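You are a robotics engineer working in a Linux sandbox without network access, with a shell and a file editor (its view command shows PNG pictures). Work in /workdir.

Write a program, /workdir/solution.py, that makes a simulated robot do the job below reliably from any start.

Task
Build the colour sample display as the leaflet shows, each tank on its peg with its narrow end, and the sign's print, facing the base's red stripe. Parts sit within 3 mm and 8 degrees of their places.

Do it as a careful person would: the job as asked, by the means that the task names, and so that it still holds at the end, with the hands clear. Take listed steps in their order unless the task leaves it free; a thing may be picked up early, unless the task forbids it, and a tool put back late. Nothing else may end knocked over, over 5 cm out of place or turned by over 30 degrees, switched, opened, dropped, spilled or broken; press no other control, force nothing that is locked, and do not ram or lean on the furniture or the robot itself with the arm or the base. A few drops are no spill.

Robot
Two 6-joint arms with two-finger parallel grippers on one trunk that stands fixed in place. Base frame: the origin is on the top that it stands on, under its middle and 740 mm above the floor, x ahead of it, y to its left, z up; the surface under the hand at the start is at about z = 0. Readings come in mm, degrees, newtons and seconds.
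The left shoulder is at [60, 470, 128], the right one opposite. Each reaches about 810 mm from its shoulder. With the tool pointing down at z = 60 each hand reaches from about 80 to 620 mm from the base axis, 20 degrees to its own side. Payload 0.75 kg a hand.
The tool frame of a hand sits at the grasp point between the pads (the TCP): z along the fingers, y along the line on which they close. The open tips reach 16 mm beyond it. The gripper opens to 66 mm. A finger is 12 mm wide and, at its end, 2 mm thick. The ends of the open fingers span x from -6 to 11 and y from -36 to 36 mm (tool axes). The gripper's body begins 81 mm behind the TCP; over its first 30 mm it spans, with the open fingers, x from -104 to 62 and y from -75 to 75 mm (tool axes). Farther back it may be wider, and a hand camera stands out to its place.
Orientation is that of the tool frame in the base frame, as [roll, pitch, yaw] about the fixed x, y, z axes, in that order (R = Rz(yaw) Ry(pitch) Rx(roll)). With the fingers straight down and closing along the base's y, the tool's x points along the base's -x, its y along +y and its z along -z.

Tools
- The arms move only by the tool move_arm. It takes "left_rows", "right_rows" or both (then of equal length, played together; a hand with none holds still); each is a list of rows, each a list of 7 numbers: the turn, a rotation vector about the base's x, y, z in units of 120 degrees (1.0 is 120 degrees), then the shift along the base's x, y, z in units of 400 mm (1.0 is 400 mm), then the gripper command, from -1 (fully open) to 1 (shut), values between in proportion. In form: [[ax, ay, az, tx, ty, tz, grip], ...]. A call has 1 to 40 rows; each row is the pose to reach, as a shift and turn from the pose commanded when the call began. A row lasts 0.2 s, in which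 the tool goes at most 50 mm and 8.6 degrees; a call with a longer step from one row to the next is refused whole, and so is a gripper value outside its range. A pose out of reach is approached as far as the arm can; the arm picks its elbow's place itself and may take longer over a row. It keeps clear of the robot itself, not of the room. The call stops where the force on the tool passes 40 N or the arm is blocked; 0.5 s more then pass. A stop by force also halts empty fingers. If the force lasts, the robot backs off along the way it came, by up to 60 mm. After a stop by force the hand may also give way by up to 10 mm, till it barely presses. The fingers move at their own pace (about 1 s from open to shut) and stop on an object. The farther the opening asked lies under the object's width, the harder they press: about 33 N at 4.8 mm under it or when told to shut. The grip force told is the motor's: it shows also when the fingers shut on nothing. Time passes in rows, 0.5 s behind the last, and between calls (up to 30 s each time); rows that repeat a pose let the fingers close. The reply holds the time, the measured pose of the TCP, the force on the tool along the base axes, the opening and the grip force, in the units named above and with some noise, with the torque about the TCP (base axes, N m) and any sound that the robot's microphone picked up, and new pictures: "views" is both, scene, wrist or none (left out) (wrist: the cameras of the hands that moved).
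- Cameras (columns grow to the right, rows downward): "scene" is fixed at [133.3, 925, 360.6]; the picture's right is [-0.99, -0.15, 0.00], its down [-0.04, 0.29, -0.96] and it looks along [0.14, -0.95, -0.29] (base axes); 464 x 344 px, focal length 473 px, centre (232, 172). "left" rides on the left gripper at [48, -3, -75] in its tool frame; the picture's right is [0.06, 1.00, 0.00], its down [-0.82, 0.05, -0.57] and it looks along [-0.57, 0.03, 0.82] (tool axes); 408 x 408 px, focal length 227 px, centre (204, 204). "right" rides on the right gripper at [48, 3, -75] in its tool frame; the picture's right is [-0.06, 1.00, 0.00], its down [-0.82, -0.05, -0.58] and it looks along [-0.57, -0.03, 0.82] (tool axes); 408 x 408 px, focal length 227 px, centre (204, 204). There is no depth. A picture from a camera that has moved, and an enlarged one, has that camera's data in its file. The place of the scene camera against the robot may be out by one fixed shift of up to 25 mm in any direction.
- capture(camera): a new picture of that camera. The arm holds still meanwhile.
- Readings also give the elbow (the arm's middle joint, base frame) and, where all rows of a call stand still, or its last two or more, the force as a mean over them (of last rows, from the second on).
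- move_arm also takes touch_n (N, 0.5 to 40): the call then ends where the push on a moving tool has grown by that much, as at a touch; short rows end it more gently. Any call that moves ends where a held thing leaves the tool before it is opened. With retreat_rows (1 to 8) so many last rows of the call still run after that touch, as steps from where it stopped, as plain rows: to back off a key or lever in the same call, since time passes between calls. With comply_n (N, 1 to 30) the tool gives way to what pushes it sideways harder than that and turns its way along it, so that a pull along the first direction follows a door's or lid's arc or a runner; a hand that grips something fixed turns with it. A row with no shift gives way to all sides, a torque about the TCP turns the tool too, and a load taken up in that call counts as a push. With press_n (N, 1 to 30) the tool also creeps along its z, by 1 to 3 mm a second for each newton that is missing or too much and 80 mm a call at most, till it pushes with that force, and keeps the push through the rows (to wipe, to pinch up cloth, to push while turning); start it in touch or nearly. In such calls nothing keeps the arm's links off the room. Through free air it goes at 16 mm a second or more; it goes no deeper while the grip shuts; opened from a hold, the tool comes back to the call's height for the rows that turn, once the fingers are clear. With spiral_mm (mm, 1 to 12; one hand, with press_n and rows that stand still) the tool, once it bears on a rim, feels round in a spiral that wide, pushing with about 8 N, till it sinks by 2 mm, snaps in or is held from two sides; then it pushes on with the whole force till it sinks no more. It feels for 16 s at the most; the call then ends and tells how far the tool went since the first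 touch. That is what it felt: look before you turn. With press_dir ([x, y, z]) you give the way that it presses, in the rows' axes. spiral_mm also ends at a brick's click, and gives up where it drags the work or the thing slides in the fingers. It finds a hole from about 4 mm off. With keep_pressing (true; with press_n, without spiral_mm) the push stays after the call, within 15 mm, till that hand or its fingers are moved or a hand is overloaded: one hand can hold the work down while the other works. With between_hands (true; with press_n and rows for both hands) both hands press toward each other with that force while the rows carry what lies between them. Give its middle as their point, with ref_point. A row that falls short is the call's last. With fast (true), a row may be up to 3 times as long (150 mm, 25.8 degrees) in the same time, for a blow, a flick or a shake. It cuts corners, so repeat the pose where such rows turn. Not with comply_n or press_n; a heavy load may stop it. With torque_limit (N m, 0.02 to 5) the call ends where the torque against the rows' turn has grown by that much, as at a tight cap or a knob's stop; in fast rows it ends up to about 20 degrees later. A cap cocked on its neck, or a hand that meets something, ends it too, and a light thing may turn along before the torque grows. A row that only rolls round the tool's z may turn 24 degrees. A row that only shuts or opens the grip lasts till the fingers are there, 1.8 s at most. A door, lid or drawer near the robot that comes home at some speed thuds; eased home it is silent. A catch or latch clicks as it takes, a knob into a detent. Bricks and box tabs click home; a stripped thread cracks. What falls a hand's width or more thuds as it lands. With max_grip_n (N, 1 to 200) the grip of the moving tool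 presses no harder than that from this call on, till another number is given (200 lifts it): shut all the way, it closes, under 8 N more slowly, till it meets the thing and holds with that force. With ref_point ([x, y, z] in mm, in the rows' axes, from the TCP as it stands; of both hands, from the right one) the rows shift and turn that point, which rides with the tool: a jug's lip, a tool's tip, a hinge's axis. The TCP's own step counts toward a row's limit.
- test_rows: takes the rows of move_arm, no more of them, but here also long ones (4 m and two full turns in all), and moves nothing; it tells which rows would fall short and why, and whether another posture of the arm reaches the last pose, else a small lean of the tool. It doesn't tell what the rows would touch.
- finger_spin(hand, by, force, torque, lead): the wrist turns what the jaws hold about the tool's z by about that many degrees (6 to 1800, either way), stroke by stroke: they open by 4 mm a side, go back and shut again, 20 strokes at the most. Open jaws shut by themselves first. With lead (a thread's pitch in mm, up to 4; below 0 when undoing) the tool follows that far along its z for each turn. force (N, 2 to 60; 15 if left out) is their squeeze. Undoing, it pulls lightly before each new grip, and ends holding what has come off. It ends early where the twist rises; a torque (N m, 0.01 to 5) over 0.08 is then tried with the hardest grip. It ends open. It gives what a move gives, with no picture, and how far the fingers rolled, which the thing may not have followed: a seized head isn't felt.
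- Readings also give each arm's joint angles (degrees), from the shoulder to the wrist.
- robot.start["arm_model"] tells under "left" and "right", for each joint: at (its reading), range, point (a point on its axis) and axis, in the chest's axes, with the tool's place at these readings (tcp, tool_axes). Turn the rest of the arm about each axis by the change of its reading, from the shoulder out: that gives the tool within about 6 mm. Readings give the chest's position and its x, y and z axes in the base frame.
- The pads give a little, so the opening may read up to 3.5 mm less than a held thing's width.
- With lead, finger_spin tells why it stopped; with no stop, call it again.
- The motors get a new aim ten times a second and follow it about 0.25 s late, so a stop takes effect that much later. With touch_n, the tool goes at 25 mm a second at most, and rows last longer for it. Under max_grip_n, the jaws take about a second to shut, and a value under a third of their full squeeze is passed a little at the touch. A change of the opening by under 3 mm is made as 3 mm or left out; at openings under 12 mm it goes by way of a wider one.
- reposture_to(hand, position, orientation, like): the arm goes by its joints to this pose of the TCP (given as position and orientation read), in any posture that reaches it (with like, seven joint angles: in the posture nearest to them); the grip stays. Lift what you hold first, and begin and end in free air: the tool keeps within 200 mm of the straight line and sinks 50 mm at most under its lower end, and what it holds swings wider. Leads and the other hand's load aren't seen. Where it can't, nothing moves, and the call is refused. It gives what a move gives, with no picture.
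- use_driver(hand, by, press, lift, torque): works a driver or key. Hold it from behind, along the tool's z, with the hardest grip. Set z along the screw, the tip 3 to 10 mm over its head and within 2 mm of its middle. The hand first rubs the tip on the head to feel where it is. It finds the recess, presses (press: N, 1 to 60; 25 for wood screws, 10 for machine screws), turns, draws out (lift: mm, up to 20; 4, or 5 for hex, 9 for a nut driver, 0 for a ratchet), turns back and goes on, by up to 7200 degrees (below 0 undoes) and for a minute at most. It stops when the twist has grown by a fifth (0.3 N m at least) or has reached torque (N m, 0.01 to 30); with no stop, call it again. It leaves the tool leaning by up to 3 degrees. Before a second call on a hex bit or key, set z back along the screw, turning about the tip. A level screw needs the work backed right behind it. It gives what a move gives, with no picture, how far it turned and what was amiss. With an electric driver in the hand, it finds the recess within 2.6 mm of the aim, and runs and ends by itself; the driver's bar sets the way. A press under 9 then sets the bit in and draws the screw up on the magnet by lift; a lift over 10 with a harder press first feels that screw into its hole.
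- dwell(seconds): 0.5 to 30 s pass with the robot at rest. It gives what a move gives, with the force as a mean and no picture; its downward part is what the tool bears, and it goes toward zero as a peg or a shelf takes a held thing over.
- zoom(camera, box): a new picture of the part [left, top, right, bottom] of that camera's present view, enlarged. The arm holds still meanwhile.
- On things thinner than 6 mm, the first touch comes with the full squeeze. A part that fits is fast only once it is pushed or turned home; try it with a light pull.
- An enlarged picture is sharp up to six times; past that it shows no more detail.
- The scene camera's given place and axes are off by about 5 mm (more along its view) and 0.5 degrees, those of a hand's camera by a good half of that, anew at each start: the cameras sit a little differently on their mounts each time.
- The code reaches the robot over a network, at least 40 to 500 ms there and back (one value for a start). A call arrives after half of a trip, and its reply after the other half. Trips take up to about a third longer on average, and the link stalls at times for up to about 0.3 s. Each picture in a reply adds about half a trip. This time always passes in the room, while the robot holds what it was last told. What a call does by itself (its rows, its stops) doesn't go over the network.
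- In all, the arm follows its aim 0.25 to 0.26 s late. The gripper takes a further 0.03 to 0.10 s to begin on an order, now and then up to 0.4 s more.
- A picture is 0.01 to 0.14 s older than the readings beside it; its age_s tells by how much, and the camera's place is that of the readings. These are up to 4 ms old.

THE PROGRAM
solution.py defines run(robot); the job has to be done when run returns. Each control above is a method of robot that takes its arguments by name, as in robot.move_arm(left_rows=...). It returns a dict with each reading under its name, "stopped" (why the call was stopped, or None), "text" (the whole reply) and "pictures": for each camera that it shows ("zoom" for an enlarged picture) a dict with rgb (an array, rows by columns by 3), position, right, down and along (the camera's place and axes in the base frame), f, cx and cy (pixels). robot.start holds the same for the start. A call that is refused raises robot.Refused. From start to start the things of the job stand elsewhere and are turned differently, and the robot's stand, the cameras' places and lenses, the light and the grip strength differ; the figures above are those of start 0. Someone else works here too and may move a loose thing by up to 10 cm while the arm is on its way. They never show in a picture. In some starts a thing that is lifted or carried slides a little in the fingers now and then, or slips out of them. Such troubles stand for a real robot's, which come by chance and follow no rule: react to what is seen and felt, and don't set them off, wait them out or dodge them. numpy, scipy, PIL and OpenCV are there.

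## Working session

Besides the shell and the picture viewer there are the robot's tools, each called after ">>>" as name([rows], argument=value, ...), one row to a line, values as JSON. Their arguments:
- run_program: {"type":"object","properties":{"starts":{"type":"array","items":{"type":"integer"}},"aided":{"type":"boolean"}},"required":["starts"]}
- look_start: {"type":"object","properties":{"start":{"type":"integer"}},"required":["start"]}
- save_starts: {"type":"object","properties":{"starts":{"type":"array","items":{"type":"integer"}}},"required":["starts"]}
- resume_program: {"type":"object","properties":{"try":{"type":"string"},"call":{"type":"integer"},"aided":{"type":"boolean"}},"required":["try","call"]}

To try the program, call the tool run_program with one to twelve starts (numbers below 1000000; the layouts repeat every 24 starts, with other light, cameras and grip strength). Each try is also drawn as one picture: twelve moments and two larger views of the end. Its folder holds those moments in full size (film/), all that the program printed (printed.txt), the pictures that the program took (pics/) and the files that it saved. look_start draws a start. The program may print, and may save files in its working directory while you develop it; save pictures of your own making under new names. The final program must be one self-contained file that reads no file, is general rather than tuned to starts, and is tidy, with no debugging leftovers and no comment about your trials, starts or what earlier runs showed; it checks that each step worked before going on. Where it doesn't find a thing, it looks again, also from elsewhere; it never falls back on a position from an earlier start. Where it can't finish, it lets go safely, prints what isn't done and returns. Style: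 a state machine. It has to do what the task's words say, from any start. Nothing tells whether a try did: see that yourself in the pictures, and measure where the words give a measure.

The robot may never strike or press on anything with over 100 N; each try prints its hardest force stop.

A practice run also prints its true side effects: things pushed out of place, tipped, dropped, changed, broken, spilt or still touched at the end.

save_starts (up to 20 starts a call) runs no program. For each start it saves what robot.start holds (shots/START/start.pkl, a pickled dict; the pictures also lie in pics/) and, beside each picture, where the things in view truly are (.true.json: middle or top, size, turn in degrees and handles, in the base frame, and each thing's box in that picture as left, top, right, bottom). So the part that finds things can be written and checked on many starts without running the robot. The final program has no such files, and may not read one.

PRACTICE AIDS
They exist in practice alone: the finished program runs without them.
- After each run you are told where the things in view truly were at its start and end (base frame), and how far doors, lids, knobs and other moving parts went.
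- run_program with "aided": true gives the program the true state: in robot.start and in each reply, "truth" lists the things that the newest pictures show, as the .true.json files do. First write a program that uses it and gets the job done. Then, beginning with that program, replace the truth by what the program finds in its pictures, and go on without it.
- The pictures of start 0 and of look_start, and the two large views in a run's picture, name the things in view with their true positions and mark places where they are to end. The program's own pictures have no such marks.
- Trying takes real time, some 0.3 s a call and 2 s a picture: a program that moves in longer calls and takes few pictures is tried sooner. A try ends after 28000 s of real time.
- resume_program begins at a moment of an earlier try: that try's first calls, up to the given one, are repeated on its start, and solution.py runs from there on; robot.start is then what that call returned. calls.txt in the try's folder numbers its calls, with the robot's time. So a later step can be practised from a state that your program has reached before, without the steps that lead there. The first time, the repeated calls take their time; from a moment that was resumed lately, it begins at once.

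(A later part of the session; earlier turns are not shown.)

```bash
cd /workdir && cat src/f_cell.py && cat src/b_shapes.py
```

```text
# ----------------------------------------------------------------------------------------------
# The work cell: what stands where, getting about in it, and looking at it
# ----------------------------------------------------------------------------------------------
MARGIN, FLOOR_MARGIN = 16.0, 45.0
LEVERS = np.array([9.0, 10, 7, 4, 4, 2.5])  # mm that the hand goes for a degree of each joint
HAND_REACH = np.array([(-120, 0, 60), (120, 0, 60), (0, 78, -90), (0, -78, -90)])
UNSEEN_TABLE = solid_shape(grid((-60, 800), (-700, 900), (0, 110)), grid((580, 900), (260, 900), (0, 320)))
UNSEEN_LEAFLET = solid_shape(np.vstack([grid((460, 800), (-270, 320), [0]), grid((645, 800), (-270, 320), [270])]))
POSTER_ROLLS = grid((-165, 0), (930, 1500), (0, 320))
WALLS = solid_shape(grid((0, 200), (-200, 2000), (0, 900)), grid((-2000, 200), (-200, 0), (0, 900)), POSTER_ROLLS)
CLUTTER = solid_shape(grid((150, 900), (0, 600), (0, 80)))
NEAREST_CORNER = np.array([735.0, -580, 0])


class Thing:
    """Something on the table. T is None while its pose is unknown; it was picked from source, and last known near."""

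    def __init__(self, name, shape, colour, T=None):
        self.name, self.shape, self.colour, self.T = name, shape, colour, T
        self.kind, self.holder, self.place, self.seated = KINDS.get(shape), None, None, False
        self.source = self.near = None

    @property
    def body(self):
        return self.shape, self.T if self.holder is None else self.holder.tool @ inv(self.holder.grasp)

    def solids(self, colour=None):
        """Its solids; given a colour, only those that may show it."""
        shape, T = self.body
        if colour in (None, 'printed', *SHADES) and shape is not RACK or self.colour in ('printed', colour):
            return [apply(T, solid) for solid in shape.solids]
        return [apply(T, STRIPE)] * (shape is BASE and colour == 'red')


class Cell:
    """Both arms and what is known of the things."""

    def __init__(self, robot):
        self.robot = robot
        self.arms = self.left, self.right = Arm(robot, 'left'), Arm(robot, 'right')
        self.left.other, self.right.other = self.right, self.left
        self.base, self.rack = Thing('base', BASE, 'black'), Thing('rack', RACK, 'wood')
        self.leaflet, self.sign = Thing('leaflet', LEAFLET, 'printed'), Thing('sign', SIGN, 'teal')
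        self.panels = [Thing('side panel', PANEL, 'pale') for _ in range(2)]
        self.shelves = [Thing('shelf', SHELF, 'white') for _ in range(2)]
        self.tanks = [Thing(colour + ' tank', TANK, colour) for colour in UPPER_ROW + LOWER_ROW]
        self.parts = self.panels + self.shelves + self.tanks + [self.sign]
        places = ([(x, 9, 0) for x in SLOTS] + [(0, -36, 36), (0, 28, 74)]
                  + [(x, y, z) for y, z in ((28, 74), (-36, 36)) for x in PEGS] + [(0, 70, 76)])
        for part, place in zip(self.parts, places):
            part.place = pose(place)
        self.things = [self.base, self.rack, self.leaflet] + self.parts
        self.walls = Thing('walls', WALLS, 'printed', pose(NEAREST_CORNER))
        self.room = [Thing('fixtures', FIXTURES, 'printed', np.eye(4)), self.walls]
        self.rng = np.random.default_rng(0)

    @property
    def racked(self):
        """The parts that have not been taken from the rack, with their poses in it."""
        return {part: P for part, P in zip(self.panels + [self.sign], IN_RACK) if part.source is None}

    def free_arms(self, point):
        """The arms that hold nothing, the nearest to the point first."""
        return sorted((arm for arm in self.arms if arm.part is None), key=lambda arm: norm(arm.shoulder - point))

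    def move_display(self, T):
        self.base.T = T
        for part in self.parts:
            if part.seated:
                part.T = T @ part.place

    def bodies(self, *skip):
        return [thing.body for thing in self.things if thing.T is not None and thing not in skip]

    def known(self, *skip):
        """The room and the things that have been located."""
        things = self.room + [thing for thing in self.things if thing.T is not None and thing not in skip]
        if self.rack.T is not None:
            things.append(Thing('clutter', CLUTTER, 'printed', pose((self.rack.T[1, 3] + 92) * Y)))
        return things

    def obstacles(self, *skip):
        """All that is known, and whatever may be where nothing has been located yet."""
        unseen = [UNSEEN_TABLE] * (self.rack.T is None) + [UNSEEN_LEAFLET] * (self.leaflet.T is None)
        return [thing.body for thing in self.known(*skip)] + [(shape, np.eye(4)) for shape in unseen]

    def landing(self, part):
        """Where a part that has left the fingers is to be looked for first: at its source, or else right below."""
        if norm((part.T - part.source)[:2, 3]) < 40:
            return part.source
        poses = shifted(part.T, -np.outer(np.arange(0, 500), Z))
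        spheres = placed(poses, np.pad(part.shape.skin, ((0, 0), (0, 1))))
        return poses[(np.minimum(gaps(spheres, self.bodies(part)), heights(spheres)) < 0.5).argmax()]

    def clearance(self, arm, qs, alone=False):
        """For each joint vector, the room round the arm and its load. MARGIN is enough to travel."""
        load = None if arm.part is None else apply(inv(arm.grasp), arm.part.shape.skin)
        spheres = arm.spheres(qs, arm.opening, load)
        room = np.minimum(gaps(spheres, self.obstacles(arm.part)), heights(spheres) * MARGIN / FLOOR_MARGIN)
        room = np.min([room, arm.own_gaps(qs, arm.opening, load)] + [40 * effort(qs - q) for q in arm.bumps], 0)
        return room if alone else np.minimum(room, gaps(spheres, arm.other.bodies(), 60.0) / 2)

    # Getting about
    def passable(self, arm, a, b, ends):
        """Whether the straight way between two joint vectors is clear. Next to the route's ends, less room will do."""
        qs = np.linspace(a, b, int((abs(b - a) * LEVERS).sum() / 18) + 2)
        corners = apply(arm.forward(qs), HAND_REACH)
        need = MARGIN
        for q, room in ends:
            away = np.linalg.norm(corners - apply(arm.forward(q), HAND_REACH), axis=2).max(1)
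            need = np.minimum(need, room - 1.5 + 0.15 * np.maximum(away - 30, 0))
        return all((self.clearance(arm, qs[k::4]) >= need[k::4]).all() for k in (2, 0, 1, 3) if k < len(qs))

    def vias(self, arm, start, goal):
        """Joint vectors worth passing through: first those that lead up and away from the ends, then any."""
        def hoisted(q, angle):
            return q + angle * np.array([0, -1, 0, 0, 1, 0])

        yield goal
        for step in (1, 2, 3.5, 6):
            for q in (start, goal):
                tool = arm.tool_at(q)
                yield hoisted(q, 5 * step)
                yield from (arm.joints_for(T) for T in (shifted(tool, 35 * step * Z), tool @ pose(-35 * step * Z)))
                around = arm.joints_for(shifted(tool, 25 * step * unit(self.rng.standard_normal((24, 3)))))
                yield around[self.clearance(arm, around).argmax()]
            yield hoisted((start + goal) / 2, 7 * step)
        for _ in range(150):
            shares = np.clip(self.rng.normal(self.rng.random(), 0.4, 6), 0, 1)
            yield hoisted(start + (goal - start) * shares + self.rng.normal(0, 12, 6), self.rng.uniform(0, 35))

    def route(self, arm, goal):
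        """Joint vectors that lead to the goal through free air, or None. Ways are grown from both ends."""
        def extended(ways, q):
            nearest = sorted(ways, key=lambda way: effort(way[-1] - q))[:2]
            return next((way + [q] for way in nearest if self.passable(arm, way[-1], q, ends)), None)

        def shortened(way):
            k = next(k for k in range(len(way) - 1, 0, -1) if k == 1 or self.passable(arm, way[0], way[k], ends))
            return [way[k]] + (shortened(way[k:]) if k < len(way) - 1 else [])

        ends = list(zip((arm.q, goal), self.clearance(arm, np.array([arm.q, goal]))))
        trees = [[arm.q]], [[goal]]
        for q in self.vias(arm, arm.q, goal):
            out, back = (extended(ways, q if q is goal else np.clip(q, LOW + 2, HIGH - 2)) for ways in trees)
            if out and back:
                return shortened(out + back[-2::-1])
            for ways, way in zip(trees, (out, back)):
                if way and q is not goal:
                    ways.append(way)
        return None

    def travel(self, arm, goal):
        """Takes the arm to a joint vector, after parking the other arm if that is in the way. False if it can't."""
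        if abs(goal - arm.q).max() < 1:
            return True
        crowded = gaps(arm.spheres(goal[None], MAX_OPENING), arm.other.bodies(), 60.0)[0] < 2 * MARGIN
        way = None if crowded and arm.other.part is None else self.route(arm, goal)
        if way is None and arm.other.part is None and abs(arm.other.q - PARKED).max() > 5:
            arm.other.drive(self.route(arm.other, PARKED) or [])
            way = self.route(arm, goal)
        arm.drive(way or [])
        return way is not None

    # Looking
    def look(self, arm, points=None):
        """A view from the arm's camera, enlarged round the points if any are given."""
        box = None if points is None else arm.box_round(points)
        if box is None:
            picture = self.robot.capture(camera=arm.name)['pictures'][arm.name]
        else:
            picture = self.robot.zoom(camera=arm.name, box=box)['pictures']['zoom']
        return View(arm, picture)

    def viewpoints(self, arm, targets, distances, count):
        """Free joint vectors from which the camera has one of the target points before it, at such a distance."""
        size = 3000
        yaw, lean, roll = (self.rng.uniform(*limits, size) for limits in ((-180, 180), (-40, 65), (-35, 35)))
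        R = upright(yaw, lean, roll)
        sight = R @ unit(np.array([-0.15, 0, 1]))
        eyes = self.rng.choice(targets, size) - sight * self.rng.uniform(*distances, (size, 1))
        tools = pose(eyes - R @ arm.mount[:3, 3], R)
        tools = tools[arm.room(tools) > 7][:3 * count]
        if not len(tools):
            return []
        qs = arm.joints_for(tools)
        qs = qs[np.argsort(effort(qs - arm.q) * self.rng.random(len(qs)))][:2 * count]
        return qs[self.clearance(arm, qs, alone=arm.other.part is None) >= MARGIN][:count]

    def go_to_best(self, arm, qs, worth):
        """Goes to the viewpoint whose camera is worth most, given the way there. False if none can be reached."""
        values = np.array([worth(Camera(arm, q)) / (1 + effort(q - arm.q) / 25) for q in qs])
        return any(values[k] > 0 and self.travel(arm, qs[k]) for k in np.argsort(-values)[:4])

    def look_from_best(self, arm, qs, worth, points=None):
        return self.look(arm, points) if self.go_to_best(arm, qs, worth) else None


def effort(turns):
    """Roughly the seconds that such turns of the joints take."""
    return np.linalg.norm(turns * [1.2, 1.3, 1.1, 1, 1, 1], axis=-1) / 40


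# ----------------------------------------------------------------------------------------------
# The shapes of the things. All parts stand square to the base when built: the stripe is at -y.
# ----------------------------------------------------------------------------------------------
def ring(corners):
    corners = np.asarray(corners, float)
    return list(zip(corners, np.roll(corners, -1, 0)))


def rectangle(x, y, z, half_x, half_y):
    return np.array([(x + i * half_x, y + j * half_y, z) for i, j in ((-1, -1), (1, -1), (1, 1), (-1, 1))], float)


def rounded(z, half_x, half_y, radius):
    """The straight pieces of a rectangle with rounded corners."""
    return ([((radius - half_x, s * half_y, z), (half_x - radius, s * half_y, z)) for s in (-1, 1)]
            + [((s * half_x, radius - half_y, z), (s * half_x, half_y - radius, z)) for s in (-1, 1)])


def prism(near, far):
    return ring(near) + ring(far) + list(zip(near, far))


def stud(x, y, z, half_y, height):
    """Edges and corners of a tab or peg with a chamfered end."""
    foot, neck = rectangle(x, y, z, 3, half_y), rectangle(x, y, z + height - 2 * np.sign(height), 3, half_y)
    end = rectangle(x, y, z + height, 1.6, half_y - 1.4)
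    return ring(end) + ring(neck) + list(zip(foot, neck)), np.vstack([foot, neck, end])


class Shape:
    """Straight edges to look for, and convex solids (given by their corners) that hide and block."""

    def __init__(self, edges, solids):
        self.edges, self.solids = np.array(edges, float).reshape(-1, 2, 3), solids
        self.corners = np.vstack(solids)
        self.box = grid(*zip(self.corners.min(0), self.corners.max(0)))
        self.middle = self.box.mean(0)
        hulls = [ConvexHull(solid) for solid in solids]
        faces = [np.unique(hull.equations.round(4), axis=0) for hull in hulls]
        self.planes = np.array([face[np.arange(max(map(len, faces))) % len(face)] for face in faces])
        skin = np.vstack([np.linspace(a, b, int(norm(b - a) / 9) + 2) for hull in hulls
                          for triangle in hull.points[hull.simplices] for a, b in ring(triangle)])
        skin = np.vstack([self.corners, skin])
        self.skin = skin[np.unique(np.floor(skin / 6), axis=0, return_index=True)[1]]
        runs = self.edges[:, 1] - self.edges[:, 0]
        pieces = np.clip(np.linalg.norm(runs, axis=1) * 3, 6, 500).astype(int)
        self.owner = np.repeat(np.arange(len(runs)), pieces)
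        self.first = np.cumsum(pieces) - pieces
        share = (np.arange(pieces.sum()) - self.first[self.owner] + 0.5) / pieces[self.owner]
        self.points = self.edges[self.owner, 0] + share[:, None] * runs[self.owner]
        self.steps = (runs / pieces[:, None])[self.owner]

    def edge_points(self, view, T, spacing):
        """Points along the edges, about spacing pixels apart and off the corners, with their tangents."""
        lengths = np.linalg.norm(view.project(apply(T, self.points + self.steps / 2))
                                 - view.project(apply(T, self.points - self.steps / 2)), axis=1)
        lengths = np.clip(lengths, 1e-6, 50)
        run = np.cumsum(lengths)
        run -= (run - lengths)[self.first][self.owner]
        total = np.add.reduceat(lengths, self.first)[self.owner]
        centred = (run - total / 2) / spacing
        keep = np.floor(centred) > np.floor(centred - lengths / spacing)
        keep &= abs(run - lengths / 2 - total / 2) < total / 2 - 2.5
        return self.points[keep], unit(self.steps[keep])

    def distances(self, points):
        """No more than the distance of each point from the shape; negative inside."""
        heights = points @ self.planes[:, :, :3].reshape(-1, 3).T + self.planes[:, :, 3].ravel()
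        return heights.reshape((len(points),) + self.planes.shape[:2]).max(2).min(1)


class Tank(Shape):
    """A smooth egg with a flat bottom. Its edges are its silhouette, and its filler cap or bottom and socket."""

    def __init__(self):
        angle = (np.arange(64) + 0.5) * np.pi / 32
        c, s = np.cos(angle), np.sin(angle)
        wide = c > 0
        x = 14.75 * np.sign(s) * abs(s) ** np.where(wide, 0.8, 0.93)
        y = np.where(wide, 17.5, -34.5) * abs(c) ** np.where(wide, 0.8, 1.25)
        rings = [np.c_[0.96 * x, 0.977 * (8.5 + y), 0 * x]]
        for rise in (0, 0.25, 0.45, 0.65, 0.85, 1.05, 1.25, 1.42):
            k = np.cos(rise)
            rings.append(np.c_[x * k ** 0.64, 11.3 - 2.8 * k + y * k ** np.where(wide, 0.74, 0.63),
                               np.full(64, 6.65 + 19.6 * np.sin(rise))])
        self.surface = np.vstack(rings)
        self.top = [np.c_[4.15 * c, 9.8 + 4.15 * s, np.full(64, 27)][::2]]
        self.bottom = [rings[0], rectangle(0, 0, 0, 3.4, 8.4)]
        super().__init__([], [np.array(rings)[[0, 2, 5, 7]][:, [0, 7, 16, 25, 31, 38, 47, 56]].reshape(-1, 3)])

    def edge_points(self, view, T, spacing):
        points, tangents = [], []
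        facing = unit(view.eye - T[:3, 3]) @ T[:3, 2]
        for cloud in [self.surface] + (self.top if facing > 0.4 else self.bottom if facing < -0.25 else []):
            uv = np.clip(view.project(apply(T, cloud)), -2000, 2000)
            a = cv2.convexHull(uv.astype(np.float32), returnPoints=False)[:, 0]
            b = np.roll(a, -1)
            lengths = np.linalg.norm(uv[b] - uv[a], axis=1) + 1e-9
            ends = np.cumsum(lengths)
            marks = np.arange(0, ends[-1], spacing)
            i = np.searchsorted(ends, marks)
            points.append(cloud[b[i]] + ((ends[i] - marks) / lengths[i])[:, None] * (cloud[a[i]] - cloud[b[i]]))
            tangents.append(unit(cloud[b[i]] - cloud[a[i]]))
        return np.vstack(points), np.vstack(tangents)


class Group(Shape):
    """Several bodies, given as (shape, pose), taken as one."""

    def __init__(self, members):
        self.members = members
        super().__init__([], [apply(T, solid) for shape, T in members for solid in shape.solids])

    def edge_points(self, view, T, spacing):
        pieces = [(P, *shape.edge_points(view, T @ P, spacing)) for shape, P in self.members]
        return (np.vstack([apply(P, points) for P, points, _ in pieces]),
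                np.vstack([tangents @ P[:3, :3].T for P, _, tangents in pieces]))


def base_shape(open_slots):
    edges = rounded(0, 140, 88, 6) + rounded(-20, 140, 88, 6) + ring(rectangle(0, -78.6, 0.5, 128.7, 5.7))
    for x in open_slots:
        edges += ring(rectangle(x, 8, 0, 3.6, 40.6))
    return Shape(edges, [grid((-140, 140), (-88, 88), (-20, 0))])


def panel_shape():
    profile = np.array([(0, 39, 0), (0, 73, 0), (0, 73, 104), (0, 64, 104), (0, 63.1, 102.5), (0, 63.1, 76),
                        (0, 58.9, 76), (0, 58.9, 102.5), (0, 58, 104), (0, 49, 104), (0, 49, 68), (0, -13, 68),
                        (0, -13, 30), (0, -73, 30), (0, -73, 0), (0, -41, 0)])
    edges = [(a + x * X, b + x * X) for a, b in zip(profile, profile[1:]) for x in (-3, 3)]
    edges += [(corner - 3 * X, corner + 3 * X) for corner in profile]
    solids = [grid((-3, 3), ys, (0, top)) for ys, top in
              (((-73, 73), 30), ((-13, 73), 68), ((49, 73), 76), ((49, 58.9), 104), ((63.1, 73), 104))]
    for tab in ((-45, 30, 9, 8), (19, 68, 9, 8), (-1, 0, 40, -13)):
        more, solid = stud(0, *tab)
        edges, solids = edges + more, solids + [solid]
    return Shape(edges, solids)


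def shelf_shape():
    edges, solids = rounded(0, 127, 28, 3) + rounded(-6, 127, 28, 3), [grid((-127, 127), (-28, 28), (-6, 0))]
    for x in (-114, 114):
        edges += ring(rectangle(x, 0, 0, 3.6, 9.6))
    for x in PEGS:
        more, solid = stud(x, 0, 0, 8, 8.4)
        edges, solids = edges + more + ring(solid[:4]), solids + [solid]
    return Shape(edges, solids)


def sign_shape():
    bar = [(-105, -1.7, 29.6), (105, -1.7, 29.6), (105, -1.7, 34), (-105, -1.7, 34)]
    return Shape(prism(rectangle(0, 0, 0, 125, 1.5), rectangle(0, 0, 72, 125, 1.5)) + ring(bar),
                 [grid((-125, 125), (-1.5, 1.5), (0, 72))])


def leaflet_shape():
    sheet = np.array([(-210, 0, 3), (210, 0, 3), (210, 183, 264), (-210, 183, 264)])
    return Shape(ring(sheet), [np.vstack([sheet, sheet + (0, 3, -2), rectangle(0, 190, 0, 210, 3)])])


def solid_shape(*solids):
    return Shape([], list(solids))


# The leaflet's rows of tanks, from left to right for someone who faces the stripe.
UPPER_ROW, LOWER_ROW = ('blue', 'purple', 'black', 'white'), ('red', 'orange', 'yellow', 'green')
PEGS, SLOTS = (-81, -27, 27, 81), (-114, 114)
BASE, PANEL, SHELF, SIGN, TANK = base_shape(SLOTS), panel_shape(), shelf_shape(), sign_shape(), Tank()
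LEAFLET = leaflet_shape()
RACK = Shape(ring(rectangle(0, 0, 0, 62, 137)), [grid((-62, 62), (-137, 137), (-18, 0))])
BASE_TOP, RACK_TOP = 20.0, 18.0
IN_RACK = pose((0, 9, 0)), pose((-45, 9, 0)), pose((45, 0, -14), rz(90))

# The room: the corners of the table at their farthest, and what stands on it besides the job.
TABLE = np.array([(-60, -700), (800, 520)])
OCTAGON = np.array([(np.cos(angle), np.sin(angle), 0) for angle in (np.arange(8) + 0.5) * np.pi / 4])
FIXTURES = solid_shape(grid((-150, 55), (-55, 55), (0, 800)),
                       *(np.vstack([radius * OCTAGON + (60, y, z) for z in (0, top)])
                         for y in (-470, 470) for radius, top in ((112, 22), (66, 100))))

# The hand, in tool axes. A finger's y counts from its gripping face.
PAD, TIP = np.array([4.0, 0, 11]), 15.5
FINGER = np.array([(x, y, z) for z, xs, ys in ((TIP, (-1.5, 9.5), (0, 2)), (0, (-7.5, 12.5), (0, 8)),
                                               (-20, (-16, 17.5), (1.5, 18)), (-40, (-23, 25), (3, 26)),
                                               (-55, (-28, 30.5), (4, 28.5)), (-75, (-21, 21), (4, 28.5)))
                   for x in xs for y in ys])
HAND_BOXES = (((-20, 20), (-78, 78), (-107, -75)), ((20, 60), (-12, 12), (-92, -71)),
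              ((-118, -36), (-25, 25), (-145, -95)), ((-38, 32), (-32, 32), (-235, -107)))
FOREARM_BOX, UPPER_ARM_BOX = ((-35, 35), (-38, 38), (0, 300)), ((-30, 85), (-45, 45), (-128, 330))


def fingers_at(opening, corners=FINGER):
    return [(corners + opening / 2 * Y) * (1, side, 1) for side in (-1, 1)]


def packed(box):
    """Spheres (x, y, z, radius) that fill a box."""
    radius = 0.6 * min(high - low for low, high in box)
    axes = [np.linspace(low + 0.7 * radius, high - 0.7 * radius, int((high - low) / radius - 0.4) + 1)
            if high - low > 2 * radius else [(low + high) / 2] for low, high in box]
    return grid(*axes, [radius])


FINGER_SKIN = np.vstack([np.linspace(FINGER[k], FINGER[k + 4], 4, endpoint=False) for k in range(20)])
HAND_SPHERES = np.vstack([packed(box) for box in HAND_BOXES])
HAND_BODY = solid_shape(*(grid(*box) for box in HAND_BOXES))
ONE_FINGER = solid_shape(FINGER)
LINKS = [(solid_shape(grid(*box)), packed(box)) for box in (UPPER_ARM_BOX, FOREARM_BOX)]
ELBOW_SPHERES = LINKS[0][1][LINKS[0][1][:, 2] > 150]

# The robot keeps these spheres on a hand out of a drum (radius, top) round its arm's foot.
GUARD_SPHERES, GUARD_DRUM = np.array([(5, -31, 2, 21), (5, 31, 2, 21), (0, -37, -57, 44), (0, 37, -57, 44)]), (103, 81)
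```

```bash
cd /workdir && cat src/c_fit.py && cat dev/w2.py dev/x11.py dev/x6.py
```

```text
# ----------------------------------------------------------------------------------------------
# Pictures, and fitting a known shape to their edges
# ----------------------------------------------------------------------------------------------
BINS = 8
POINTS_ALIKE = 6  # so many neighbours along an edge share their error


def sample(image, uv):
    uv = uv.astype(np.float32)
    return cv2.remap(image, uv[..., 0], uv[..., 1], cv2.INTER_CUBIC, borderMode=cv2.BORDER_REPLICATE)


class Camera:
    """An arm's camera at the joint vector q: its pose T, and as blind what the robot itself hides."""

    def __init__(self, arm, q, picture=None):
        picture = picture or arm.robot.start['pictures'][arm.name]
        self.arm, self.q, self.f = arm, q, picture['f']
        self.stance = arm.opening, arm.other.q, arm.other.opening
        self.centre = np.array([picture['cx'], picture['cy']]) - 0.5
        self.size = np.array(picture['rgb'].shape[1::-1])
        self.follow_calibration()

    def follow_calibration(self):
        self.T = self.arm.camera_at(self.q)
        self.blind = cv2.dilate(self.mask(self.arm.covers(self.q, *self.stance)), np.ones((5, 5), np.uint8))

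    @property
    def eye(self):
        return self.T[:3, 3]

    def moved(self, M):
        camera = copy.copy(self)
        camera.T = M @ self.T
        return camera

    def project(self, points):
        local = (np.asarray(points, float) - self.eye) @ self.T[:3, :3]
        return local[..., :2] / np.maximum(local[..., 2:], 1e-2) * self.f + self.centre

    def mask(self, solids):
        """The pixels that these convex solids, given by their corners, take up."""
        mask = np.zeros(self.size[::-1], np.uint8)
        for corners in solids:
            depth = (corners - self.eye) @ self.T[:3, 2] - 4
            front, behind = corners[depth > 0], corners[depth <= 0]
            if len(front):
                share = depth[depth > 0, None] / (depth[depth > 0, None] - depth[depth <= 0])
                cuts = front[:, None] + share[..., None] * (behind - front[:, None])
                uv = np.clip(self.project(np.vstack([front, cuts.reshape(-1, 3)])), -30000, 30000)
                cv2.fillConvexPoly(mask, cv2.convexHull(np.round(uv).astype(np.int32)), 1)
        return mask

    def jacobian(self, points, origin):
        """How the pixels of points move when their body is nudged about origin: (n, 2, 6)."""
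        local = (points - self.eye) @ self.T[:3, :3]
        axes, depth = self.T[:3, :3].T, local[:, 2, None, None]
        shift = self.f / depth * (axes[:2] - local[:, :2, None] / depth * axes[2])
        return np.concatenate([np.cross((points - origin)[:, None], shift) * RAD, shift], 2)

    def rays(self, uv):
        xy = (np.asarray(uv, float) - self.centre) / self.f
        return np.concatenate([xy, np.ones(xy.shape[:-1] + (1,))], -1) @ self.T[:3, :3].T

    def on_plane(self, uv, height):
        rays = self.rays(uv)
        return self.eye + rays * ((height - self.eye[2]) / np.minimum(rays[..., 2:], -1e-3))

    def sees(self, points, margin=4):
        uv = self.project(points)
        inside = ((uv >= margin) & (uv <= self.size - 1 - margin)).all(-1)
        u, v = np.moveaxis(np.where(inside[..., None], uv, 0).round().astype(int), -1, 0)
        return inside & (self.blind[v, u] == 0) & ((points - self.eye) @ self.T[:3, 2] > 10)


class View(Camera):
    """A camera with the picture that it has just taken."""

    def __init__(self, arm, picture):
        super().__init__(arm, arm.q, picture)
        self.rgb = picture['rgb']
        self.image = cv2.GaussianBlur(16 * np.sqrt(self.rgb.astype(np.float32) + 6), (0, 0), 0.8)
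        gx, gy = (cv2.Sobel(self.image, cv2.CV_32F, *d) / 8 for d in ((1, 0), (0, 1)))
        strongest = (gx ** 2 + gy ** 2).argmax(2)[..., None]
        self.gx, self.gy = (np.take_along_axis(g, strongest, 2)[..., 0] for g in (gx, gy))
        self.noise = max(0.35, float(np.percentile(np.hypot(self.gx, self.gy), 35)))
        self.distances = self.hues = self.shade = None

    def edge_distances(self):
        """Per direction of its normal, the distance to the nearest edge: (weak/strong, BINS, rows, cols)."""
        if self.distances is None:
            direction = np.arctan2(self.gy, self.gx) / np.pi * BINS
            gx, gy = (self.gx * 64).astype(np.int16), (self.gy * 64).astype(np.int16)
            self.distances = np.empty((2, BINS) + self.blind.shape, np.uint8)
            for level, limit in enumerate((1.0 + 2 * self.noise, 4.5 + 2 * self.noise)):
                edges = (cv2.Canny(gx, gy, 48 * limit, 64 * limit, L2gradient=True) > 0) & (self.blind == 0)
                for k in range(BINS):
                    mine = edges & (abs((direction - k + BINS / 2) % BINS - BINS / 2) < 0.9)
                    distance = cv2.distanceTransform((~mine).astype(np.uint8), cv2.DIST_L2, 5)
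                    self.distances[level, k] = 4 * np.minimum(distance, 63)
        return self.distances

    def edges_across(self, uv, normals, reach):
        """Along each normal: where the likeliest edge within reach lies, and how clear it is (0..1)."""
        steps = np.arange(-reach - 1, reach + 1.01, 0.5)
        along = normals[:, None] * steps[:, None] + uv[:, None]
        side = normals[:, None, ::-1] * [-2, 2]
        profile = sum(sample(self.image, along + k * side) for k in (-1, 0, 1)) / 3
        slope = np.linalg.norm(profile[:, 2:] - profile[:, :-2], axis=2)
        middle, steps = slope[:, 1:-1], steps[2:-2]
        peaks = (middle >= slope[:, 2:]) & (middle > slope[:, :-2])
        best = (peaks * np.sqrt(middle) * np.exp(-(steps / (0.75 * reach)) ** 2)).argmax(1)
        rows = np.arange(len(uv))
        a, b, c = (slope[rows, best + k] for k in range(3))
        offset = steps[best] + np.clip(0.25 * (a - c) / (a - 2 * b + c - 1e-9), -0.25, 0.25)
        floor = 0.8 + 2 * self.noise
        return offset, peaks[rows, best] * np.clip((b - floor) / (1.5 * floor), 0, 1)


def unhidden(points, eye, bodies):
    """Which points can be seen from eye past the solids of the bodies, given as (shape, pose)."""
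    clear = np.ones(len(points), bool)
    for shape, T in bodies:
        back = inv(T)
        local, origin = apply(back, points), apply(back, eye)
        ways = unit(local - origin)
        aside = np.linalg.norm(np.cross(ways, shape.middle - origin), axis=1)
        close = np.flatnonzero(clear & (aside < norm(shape.box[0] - shape.middle)))
        local = local[close]
        near = local @ shape.planes[:, :, :3].reshape(-1, 3).T + shape.planes[:, :, 3].ravel() + 0.1
        near = near.reshape((len(local),) + shape.planes.shape[:2])
        far = shape.planes[:, :, :3] @ origin + shape.planes[:, :, 3] + 0.1
        crossing = near / (near - far + 1e-12)
        enter = np.where(near > far, crossing, 0).max(2, initial=0)
        leave = np.where(near < far, crossing, 1).min(2, initial=1)
        clear[close] = ~(enter < leave).any(1)
    return clear


def outline(view, shape, T, others, spacing):
    """The shape's edge points that the view should show, in the shape's frame, with their normals there."""
    points, tangents = shape.edge_points(view, T, spacing)
    world = apply(T, points)
    keep = np.flatnonzero(view.sees(world))
    keep = keep[unhidden(world[keep], view.eye, [(shape, T), *others])]
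    along = view.project(world[keep] + 0.01 * tangents[keep] @ T[:3, :3].T) - view.project(world[keep])
    return points[keep], unit(along[:, ::-1] * [-1, 1])


class Fit:
    """A fitted pose T, its covariance, and the share of the expected edge points that were found.

    loose is the nudge against which the fewest of the expected points were found, and weakest their share.
    """

    def __init__(self, T, covariance, agreement, loose=None, weakest=1.0):
        self.T, self.covariance, self.loose, self.weakest = T, covariance, loose, weakest
        self.found = float(agreement.sum())
        self.quality, self.score = self.found / (len(agreement) + 4), 2 * self.found - len(agreement)


def edge_misses(view, shape, T, others, reach, origin):
    """For each point of the outline: how a nudge about origin moves it, how far off its edge lies, and how clearly."""
    points, normals = outline(view, shape, T, others, 4)
    if not len(points):
        return np.zeros((0, 6)), np.zeros(0), np.zeros(0)
    world = apply(T, points)
    return (np.einsum('ni,nij->nj', normals, view.jacobian(world, origin)),
            *view.edges_across(view.project(world), normals, reach))


def robust_step(misses, information, away, reach):
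    """One Gauss-Newton step that disregards stray edges, its Hessian, and how well each point then agrees."""
    J, offset, weight = map(np.concatenate, zip(*misses))
    step = np.zeros(len(away))
    for scale in np.geomspace(reach, reach / 4, 5):
        robust = weight / (1 + ((offset - J @ step) / scale) ** 2) ** 2
        hessian = (J.T * robust) @ J + information
        step = np.linalg.solve(hessian, J.T @ (robust * offset) - information @ away)
    return step, hessian, np.sqrt(weight) * np.exp(-((offset - J @ step) / 1.3) ** 4)


def information_of(spread):
    return np.linalg.inv(spread.T @ spread + 1e-6 * np.eye(6))


def refine(views, shape, T, prior, spread, others=(), reaches=(5, 3, 2, 2)):
    """Draws the outline onto the edges next to it, tied loosely to the prior pose."""
    for reach in reaches:
        misses = [edge_misses(view, shape, T, others, reach, T[:3, 3]) for view in views]
        step, hessian, agreement = robust_step(misses, information_of(spread), difference(T, prior), reach)
        T = nudge(T, step)
    J, known = np.vstack([J for J, _, _ in misses]), information_of(spread)
    shares, ways = eigh((J.T * agreement) @ J + 20 * known, J.T @ J + 20 * known)
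    loose = ways[:, 0] / np.sqrt(ways[:, 0] @ known @ ways[:, 0])
    return Fit(T, np.linalg.inv(hessian), agreement, loose, shares[0])


def relate(sightings, spreads, x, origin, reaches):
    """Refines several small motions x about origin at once, each tied to nought by its spread.

    A sighting is (view, shape, pose, what may hide it, the sign with which each motion shifts it in that view).
    Returns the motions, their covariance, and for each sighting how well its points agree.
    """
    information = POINTS_ALIKE * block_diag(*map(information_of, spreads))
    for reach in reaches:
        misses = []
        for view, shape, T, others, signs in sightings:
            J, *seen = edge_misses(view, shape, motion(signs @ x, origin) @ T, others, reach, origin)
            misses.append((np.kron(signs, J), *seen))
        step, hessian, agreement = robust_step(misses, information, x.ravel(), reach)
        x = x + step.reshape(x.shape)
    ends = np.cumsum([len(J) for J, _, _ in misses])
    return x, POINTS_ALIKE * np.linalg.inv(hessian), np.split(agreement, ends[:-1])


def search(views, shape, T, spread, others, rng):
    """A few well-separated poses within the spread at which the outline meets edges of its direction."""
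    probes, across = [], []
    for view in views:
        points, normals = outline(view, shape, T, others, 4)
        pick = rng.permutation(len(points))[:300 // len(views)]
        if len(pick):
            world = apply(T, points[pick])
            direction = np.round(np.arctan2(normals[pick, 1], normals[pick, 0]) / np.pi * BINS).astype(int) % BINS
            probes.append((view, view.project(world), view.jacobian(world, T[:3, 3]) @ spread.T, direction))
            across.append(np.einsum('ni,nij->nj', normals[pick], probes[-1][2]))
    if not probes:
        return [T]
    flow, across = np.concatenate([probe[2] for probe in probes]).reshape(-1, len(spread)), np.vstack(across)
    metric = flow.T @ flow / len(across)
    gains, modes = np.linalg.eigh(metric)
    gains = np.sqrt(np.maximum(gains, 1e-9))
    leverage = (across * np.linalg.solve(across.T @ across + 30 * np.eye(len(spread)), across.T).T).sum(1)
    weights = (0.25 / len(across) + 0.25 * leverage / (leverage.sum() + 1e-9)).astype(np.float32)

    def score(z, blur):
        closeness = np.exp(-0.5 * (np.arange(256) / 4 / blur) ** 2).astype(np.float32)
        marks = []
        for view, uv, J, direction in probes:
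            moved = (z @ J.reshape(-1, len(spread)).T).reshape(len(z), -1, 2) + uv + 0.5
            u, v = (np.clip(moved[..., k], 0, view.size[k] - 1).astype(int) for k in range(2))
            marks.append(closeness[view.edge_distances()[:, direction, v, u]].sum(0))
        return np.hstack(marks) @ weights - 0.006 * (z ** 2).sum(1)

    def leaders(z, blur, count):
        z, chosen = z[np.argsort(-score(z, blur))], []
        while len(z) and len(chosen) < count:
            chosen.append(z[0])
            gap = z - z[0]
            z = z[((gap @ metric) * gap).sum(1) > (1.2 * blur) ** 2]
        return np.array(chosen)

    blur = np.clip(gains[-1] / 2.5, 1.5, 12)
    z = leaders(np.vstack([np.zeros(len(spread)), 1.2 * rng.standard_normal((1500, len(spread)))]), blur, 12)
    for blur in np.geomspace(blur, 1.2, 6):
        jitter = rng.standard_normal((len(z), 70, len(spread))) * np.minimum(0.55 * blur / gains, 0.5)
        z = leaders(np.vstack([z, (z[:, None] + jitter @ modes.T).reshape(-1, len(spread))]), blur, 10)
    values = score(z, blur)
    return [nudge(T, x) for x in z[values > values[0] - 0.12][:4] @ spread]


def locate(views, shape, T, spread, others=(), enough=0.8):
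    """The best fit of the shape within the spread round T."""
    def merit(fit):
        away = difference(fit.T, T)
        return fit.quality + 0.1 * fit.weakest - 0.002 * away @ information_of(spread) @ away

    def improved(fit, centre, ways):
        starts = search(views, shape, centre, ways, others, rng)
        return max([fit] + [refine(views, shape, start, T, spread, others, (4, 2, 2)) for start in starts], key=merit)

    best, rng = refine(views, shape, T, T, spread, others), np.random.default_rng(0)
    if best.quality < enough:
        best = improved(best, T, spread)
    if best.quality < enough:
        best = improved(best, best.T, spread / 2)
    if best.weakest < 0.4:
        best = improved(best, best.T, 3 * best.loose[None])
    return best
from replay import *
from PIL import Image
np.set_printoptions(precision=2,suppress=True,linewidth=200)
R=Run(sys.argv[1]);ims=[]
for n in map(int,sys.argv[2:]):
    V=[R.view(n-1),R.view(n)];c=R.cell;part=c.sign;G=Gauge(c);place=c.base.T@part.place
    held=part.holder is not None
    if held: sp=expect_slide(part)
    else: part.T=place;sp=play(place,(1,1,2),(1.5,1,.5),place)
    g=G.gauge(part,place,V,sp);ax=place[:3,0]
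    print(n,held,'rel',difference(inv(g.place)@g.T,np.eye(4)),'sx',np.sqrt(ax@g.fit.covariance[3:,3:]@ax).round(2),'place shift',(inv(place)@g.place)[:3,3])
    ims+=[Image.fromarray(v.rgb).resize((380,380)) for v in V]
S=Image.new('RGB',(380*4,380*((len(ims)+3)//4)))
for i,im in enumerate(ims): S.paste(im,(380*(i%4),380*(i//4)))
S.save('../tmp/v.png')
def signs(robot,b):
    c=b.cell;n=[0];choose=b.choose_part
    for t in c.tanks: b.abandoned[t]='skipped'
    def choose_part():
        if c.sign.seated and n[0]<5:
            n[0]+=1;c.sign.seated=False;b.setbacks[c.sign]=0
            b.planner.failed.append((c.sign,b.plan.hold) if b.plan else (None,None));say('== again');b.part=c.sign
            return b.make_plan
        return choose()
    b.choose_part=choose_part
HOOKS={'cell':signs}
# development harness: traces what the program does
import time,pickle,traceback,os
np.set_printoptions(precision=1,suppress=True,linewidth=220)
TR=open('trace.txt','w');CTX={'t':0,'n':0}
def say(*a): print(f"[{CTX['n']} {CTX['t']:.0f}s]",*a,file=TR,flush=True)
class Rec2(Recorder):
    def _put(s,name,kw,r):
        if name!='start': CTX['n']+=1
        CTX['t']=r.get('time',CTX['t']);CTX['last']=r;CTX.setdefault('tr',{}).update({'display base':t for t in r.get('truth') or [] if 'display base' in t['name']});super()._put(name,kw,r)
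def wrap(owner,name,after=None,before=None):
    f=owner[name] if isinstance(owner,dict) else getattr(owner,name)
    def g(*a,**k):
        if before: before(*a,**k)
        t=time.process_time();r=f(*a,**k)
        if after: after(r,time.process_time()-t,*a,**k)
        return r
    g.__name__=name
    if isinstance(owner,dict): owner[name]=g
    else: setattr(owner,name,g)
def P(T): return 'None' if T is None else f'{T[:3,3]} y{yaw_of(T):.1f} t{tilt_of(T):.1f}'
def snapshot(b):
    c=b.cell
    return dict(arms=[{k:getattr(a,k) for k in('errors','slop','wood','grasp','q','aim','grip','opening','way_out')}|{'part':a.part and c.things.index(a.part)}|(dict(held=a.hold.grasp,width=a.hold.width,firm=a.hold.firm) if a.hold else {}) for a in c.arms],
                things=[(t.T,t.seated) for t in c.things],walls=c.walls.T,part=b.part and c.things.index(b.part),plain=b.scout.plain,more=[(t.source,t.near) for t in c.things])
def instrument(robot,b):
    c=b.cell
    for st in 'survey calibrate take_stock choose_part find_part find_display find_rack make_plan pick hand_over relay seat put_aside review finish'.split():
        if hasattr(Builder,st): wrap(Builder,st,before=lambda s,st=st:(robot.note('state',st,CTX['n'],snapshot(s)),say('==',st,s.part.name if s.part else '') if st not in('choose_part','make_plan') else 0))
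    wrap(Builder,'recover',before=lambda s,e:say('!!! SETBACK',e,'openings',[a.opening for a in c.arms]))
    def looked(v,t,cell,arm,points=None): v.n=CTX['n'];robot.note('view',arm.name,v.q,arm.opening,arm.other.q,arm.other.opening,v.n,snapshot(b))
    wrap(Cell,'look',looked)
    wrap(Scout,'identify',lambda r,t,s,th,V,*a:say(' identify',th.name,P(r),f'{t:.1f}s'))
    wrap(Scout,'recognise',lambda r,t,s,th,v,G,*a:say(' recognise',th.name,r,P(th.T),'d',difference(th.T,G[0]),'q',CTX['q'][CTX['q0']:],f'{t:.1f}s'),lambda *a:CTX.update(q0=len(CTX['q'])))
    CTX['q']=[]
    def located(f,t,V,shape,T,*a,**k):
        CTX['q'].append(round(float(f.quality),2))
        if c.base.T is not None: robot.note('fit',[getattr(v,'n',0) for v in V],[v.T for v in V],next((n for n in('PANEL','SHELF','SIGN','TANK','BASE','LEAFLET') if globals()[n] is shape),'GROUP'),T,f.T,f.quality,CTX['n'])
        CTX.setdefault('fits',[]).append((f,T))
    wrap(globals(),'locate',located)
    def measured(G,t,g,part,place,views,sp):
        F=CTX['fits'][CTX['f0']:];rel=difference(inv(G.place)@G.T,np.eye(4));f=G.fit
        robot.note('measure',c.things.index(part),f.T,G.place,CTX['n'])
        say('  gauge',' '.join(f'a{x.quality:.2f}/{x.found:.0f}/{norm(apply(x.T@inv(T),f.T[:3,3])-f.T[:3,3]):.1f}' for x,T in F[:len(views)]),f'q {f.quality:.2f}/{f.found:.0f} slid',difference(f.T,CTX['T0']),'rel',rel,'true',TRUE(part,G.T),f'{t:.1f}s')
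    def TRUE(part,T):
        key={PANEL:'side panel',SHELF:'pegged',SIGN:'header'}.get(part.shape,part.colour+' sample');tr=CTX.get('tr',{})
        ts=[t for t in CTX['last'].get('truth') or [] if key in t['name']]
        if not ts or 'display base' not in tr: return ''
        t=min(ts,key=lambda t:norm(np.array(t['centre'])-apply(T,part.shape.middle)));bs=tr['display base'];B=pose(np.array(bs['centre'])+10*Z,rz(bs['yaw']))
        return apply(inv(B),t['centre'])-apply(part.place,np.array([0,0,13.4]) if part.shape is TANK else part.shape.middle),t['tilt']
    wrap(Gauge,'gauge',measured,lambda g,part,*a:CTX.update(f0=len(CTX.get('fits',[])),T0=part.body[1]))
    wrap(Gauge,'confirm',lambda r,t,*a:say('  confirm',r))
    wrap(Planner,'plan',lambda p,t,s,part:say(' plan',None if p is None else (f'{p.cost:.1f}',p.hold.arm.name,'H' if p.taker else 'D' if p.rest is None else f'R{tilt_of(p.goal):.0f}',p.hold.width,apply(p.hold.grasp,PAD),f'lean {180-tilt_of(p.hold.grasp):.0f}',f'goal {p.goal[:3,3]}'),f'{t:.1f}s'))
    def mark(*a,**k): CTX['n0']=CTX['n']
    wrap(Arm,'settle',lambda r,t,a,T,k,up,tol,**kw:say('  settle',CTX['n']-CTX['n0'],f'steps, off {r:.1f} F {a.force@up:.1f}'),mark)
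    wrap(Arm,'press',lambda r,t,a,T,k:say('  press',CTX['n']-CTX['n0'],'steps',a.misses(T,k,Z)[0].mean(0),f'{a.misses(T,k,Z)[1]:.1f}','F',a.force),mark)
    wrap(Hands,'close_on',lambda r,t,h,p,T,hold,*a:say('  closed',hold.arm.opening))
    wrap(Gauge,'post_observer',lambda r,t,*a:say('  observer',r,f'{t:.1f}s'))
    wrap(Scout,'calibrate',lambda r,t,s,arm,cal,n:say(' calibrated',arm.name,r,cal.agreement(arm),sum(v.arm is arm for v in cal.sightings),P(cal.base())))
    wrap(Scout,'measure_walls',lambda r,t,s:say(' walls',c.walls.T[:2,3]))
    wrap(Cell,'travel',lambda r,t,*a:r or say('  travel failed',f'{t:.1f}s'))
def run(robot):
    robot=Rec2(robot);b=Builder(robot);instrument(robot,b)
    if 'cell' in globals().get('HOOKS',{}): HOOKS['cell'](robot,b)
    try: b.run()
    except Exception: traceback.print_exc(file=TR);raise
    finally: robot.note('state','end',CTX['n'],snapshot(b));say('END',sum(p.seated for p in b.cell.parts),f'cpu {time.process_time():.0f}')
def _fih(r,t,part,view,spread):
    F=CTX['fits'][CTX['f1']:];say('  in hand',r,[(round(float(f.quality),2),difference(f.T,T)) for f,T in F])
wrap(globals(),'find_in_hand',_fih,lambda *a:CTX.update(f1=len(CTX.get('fits',[]))))
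```

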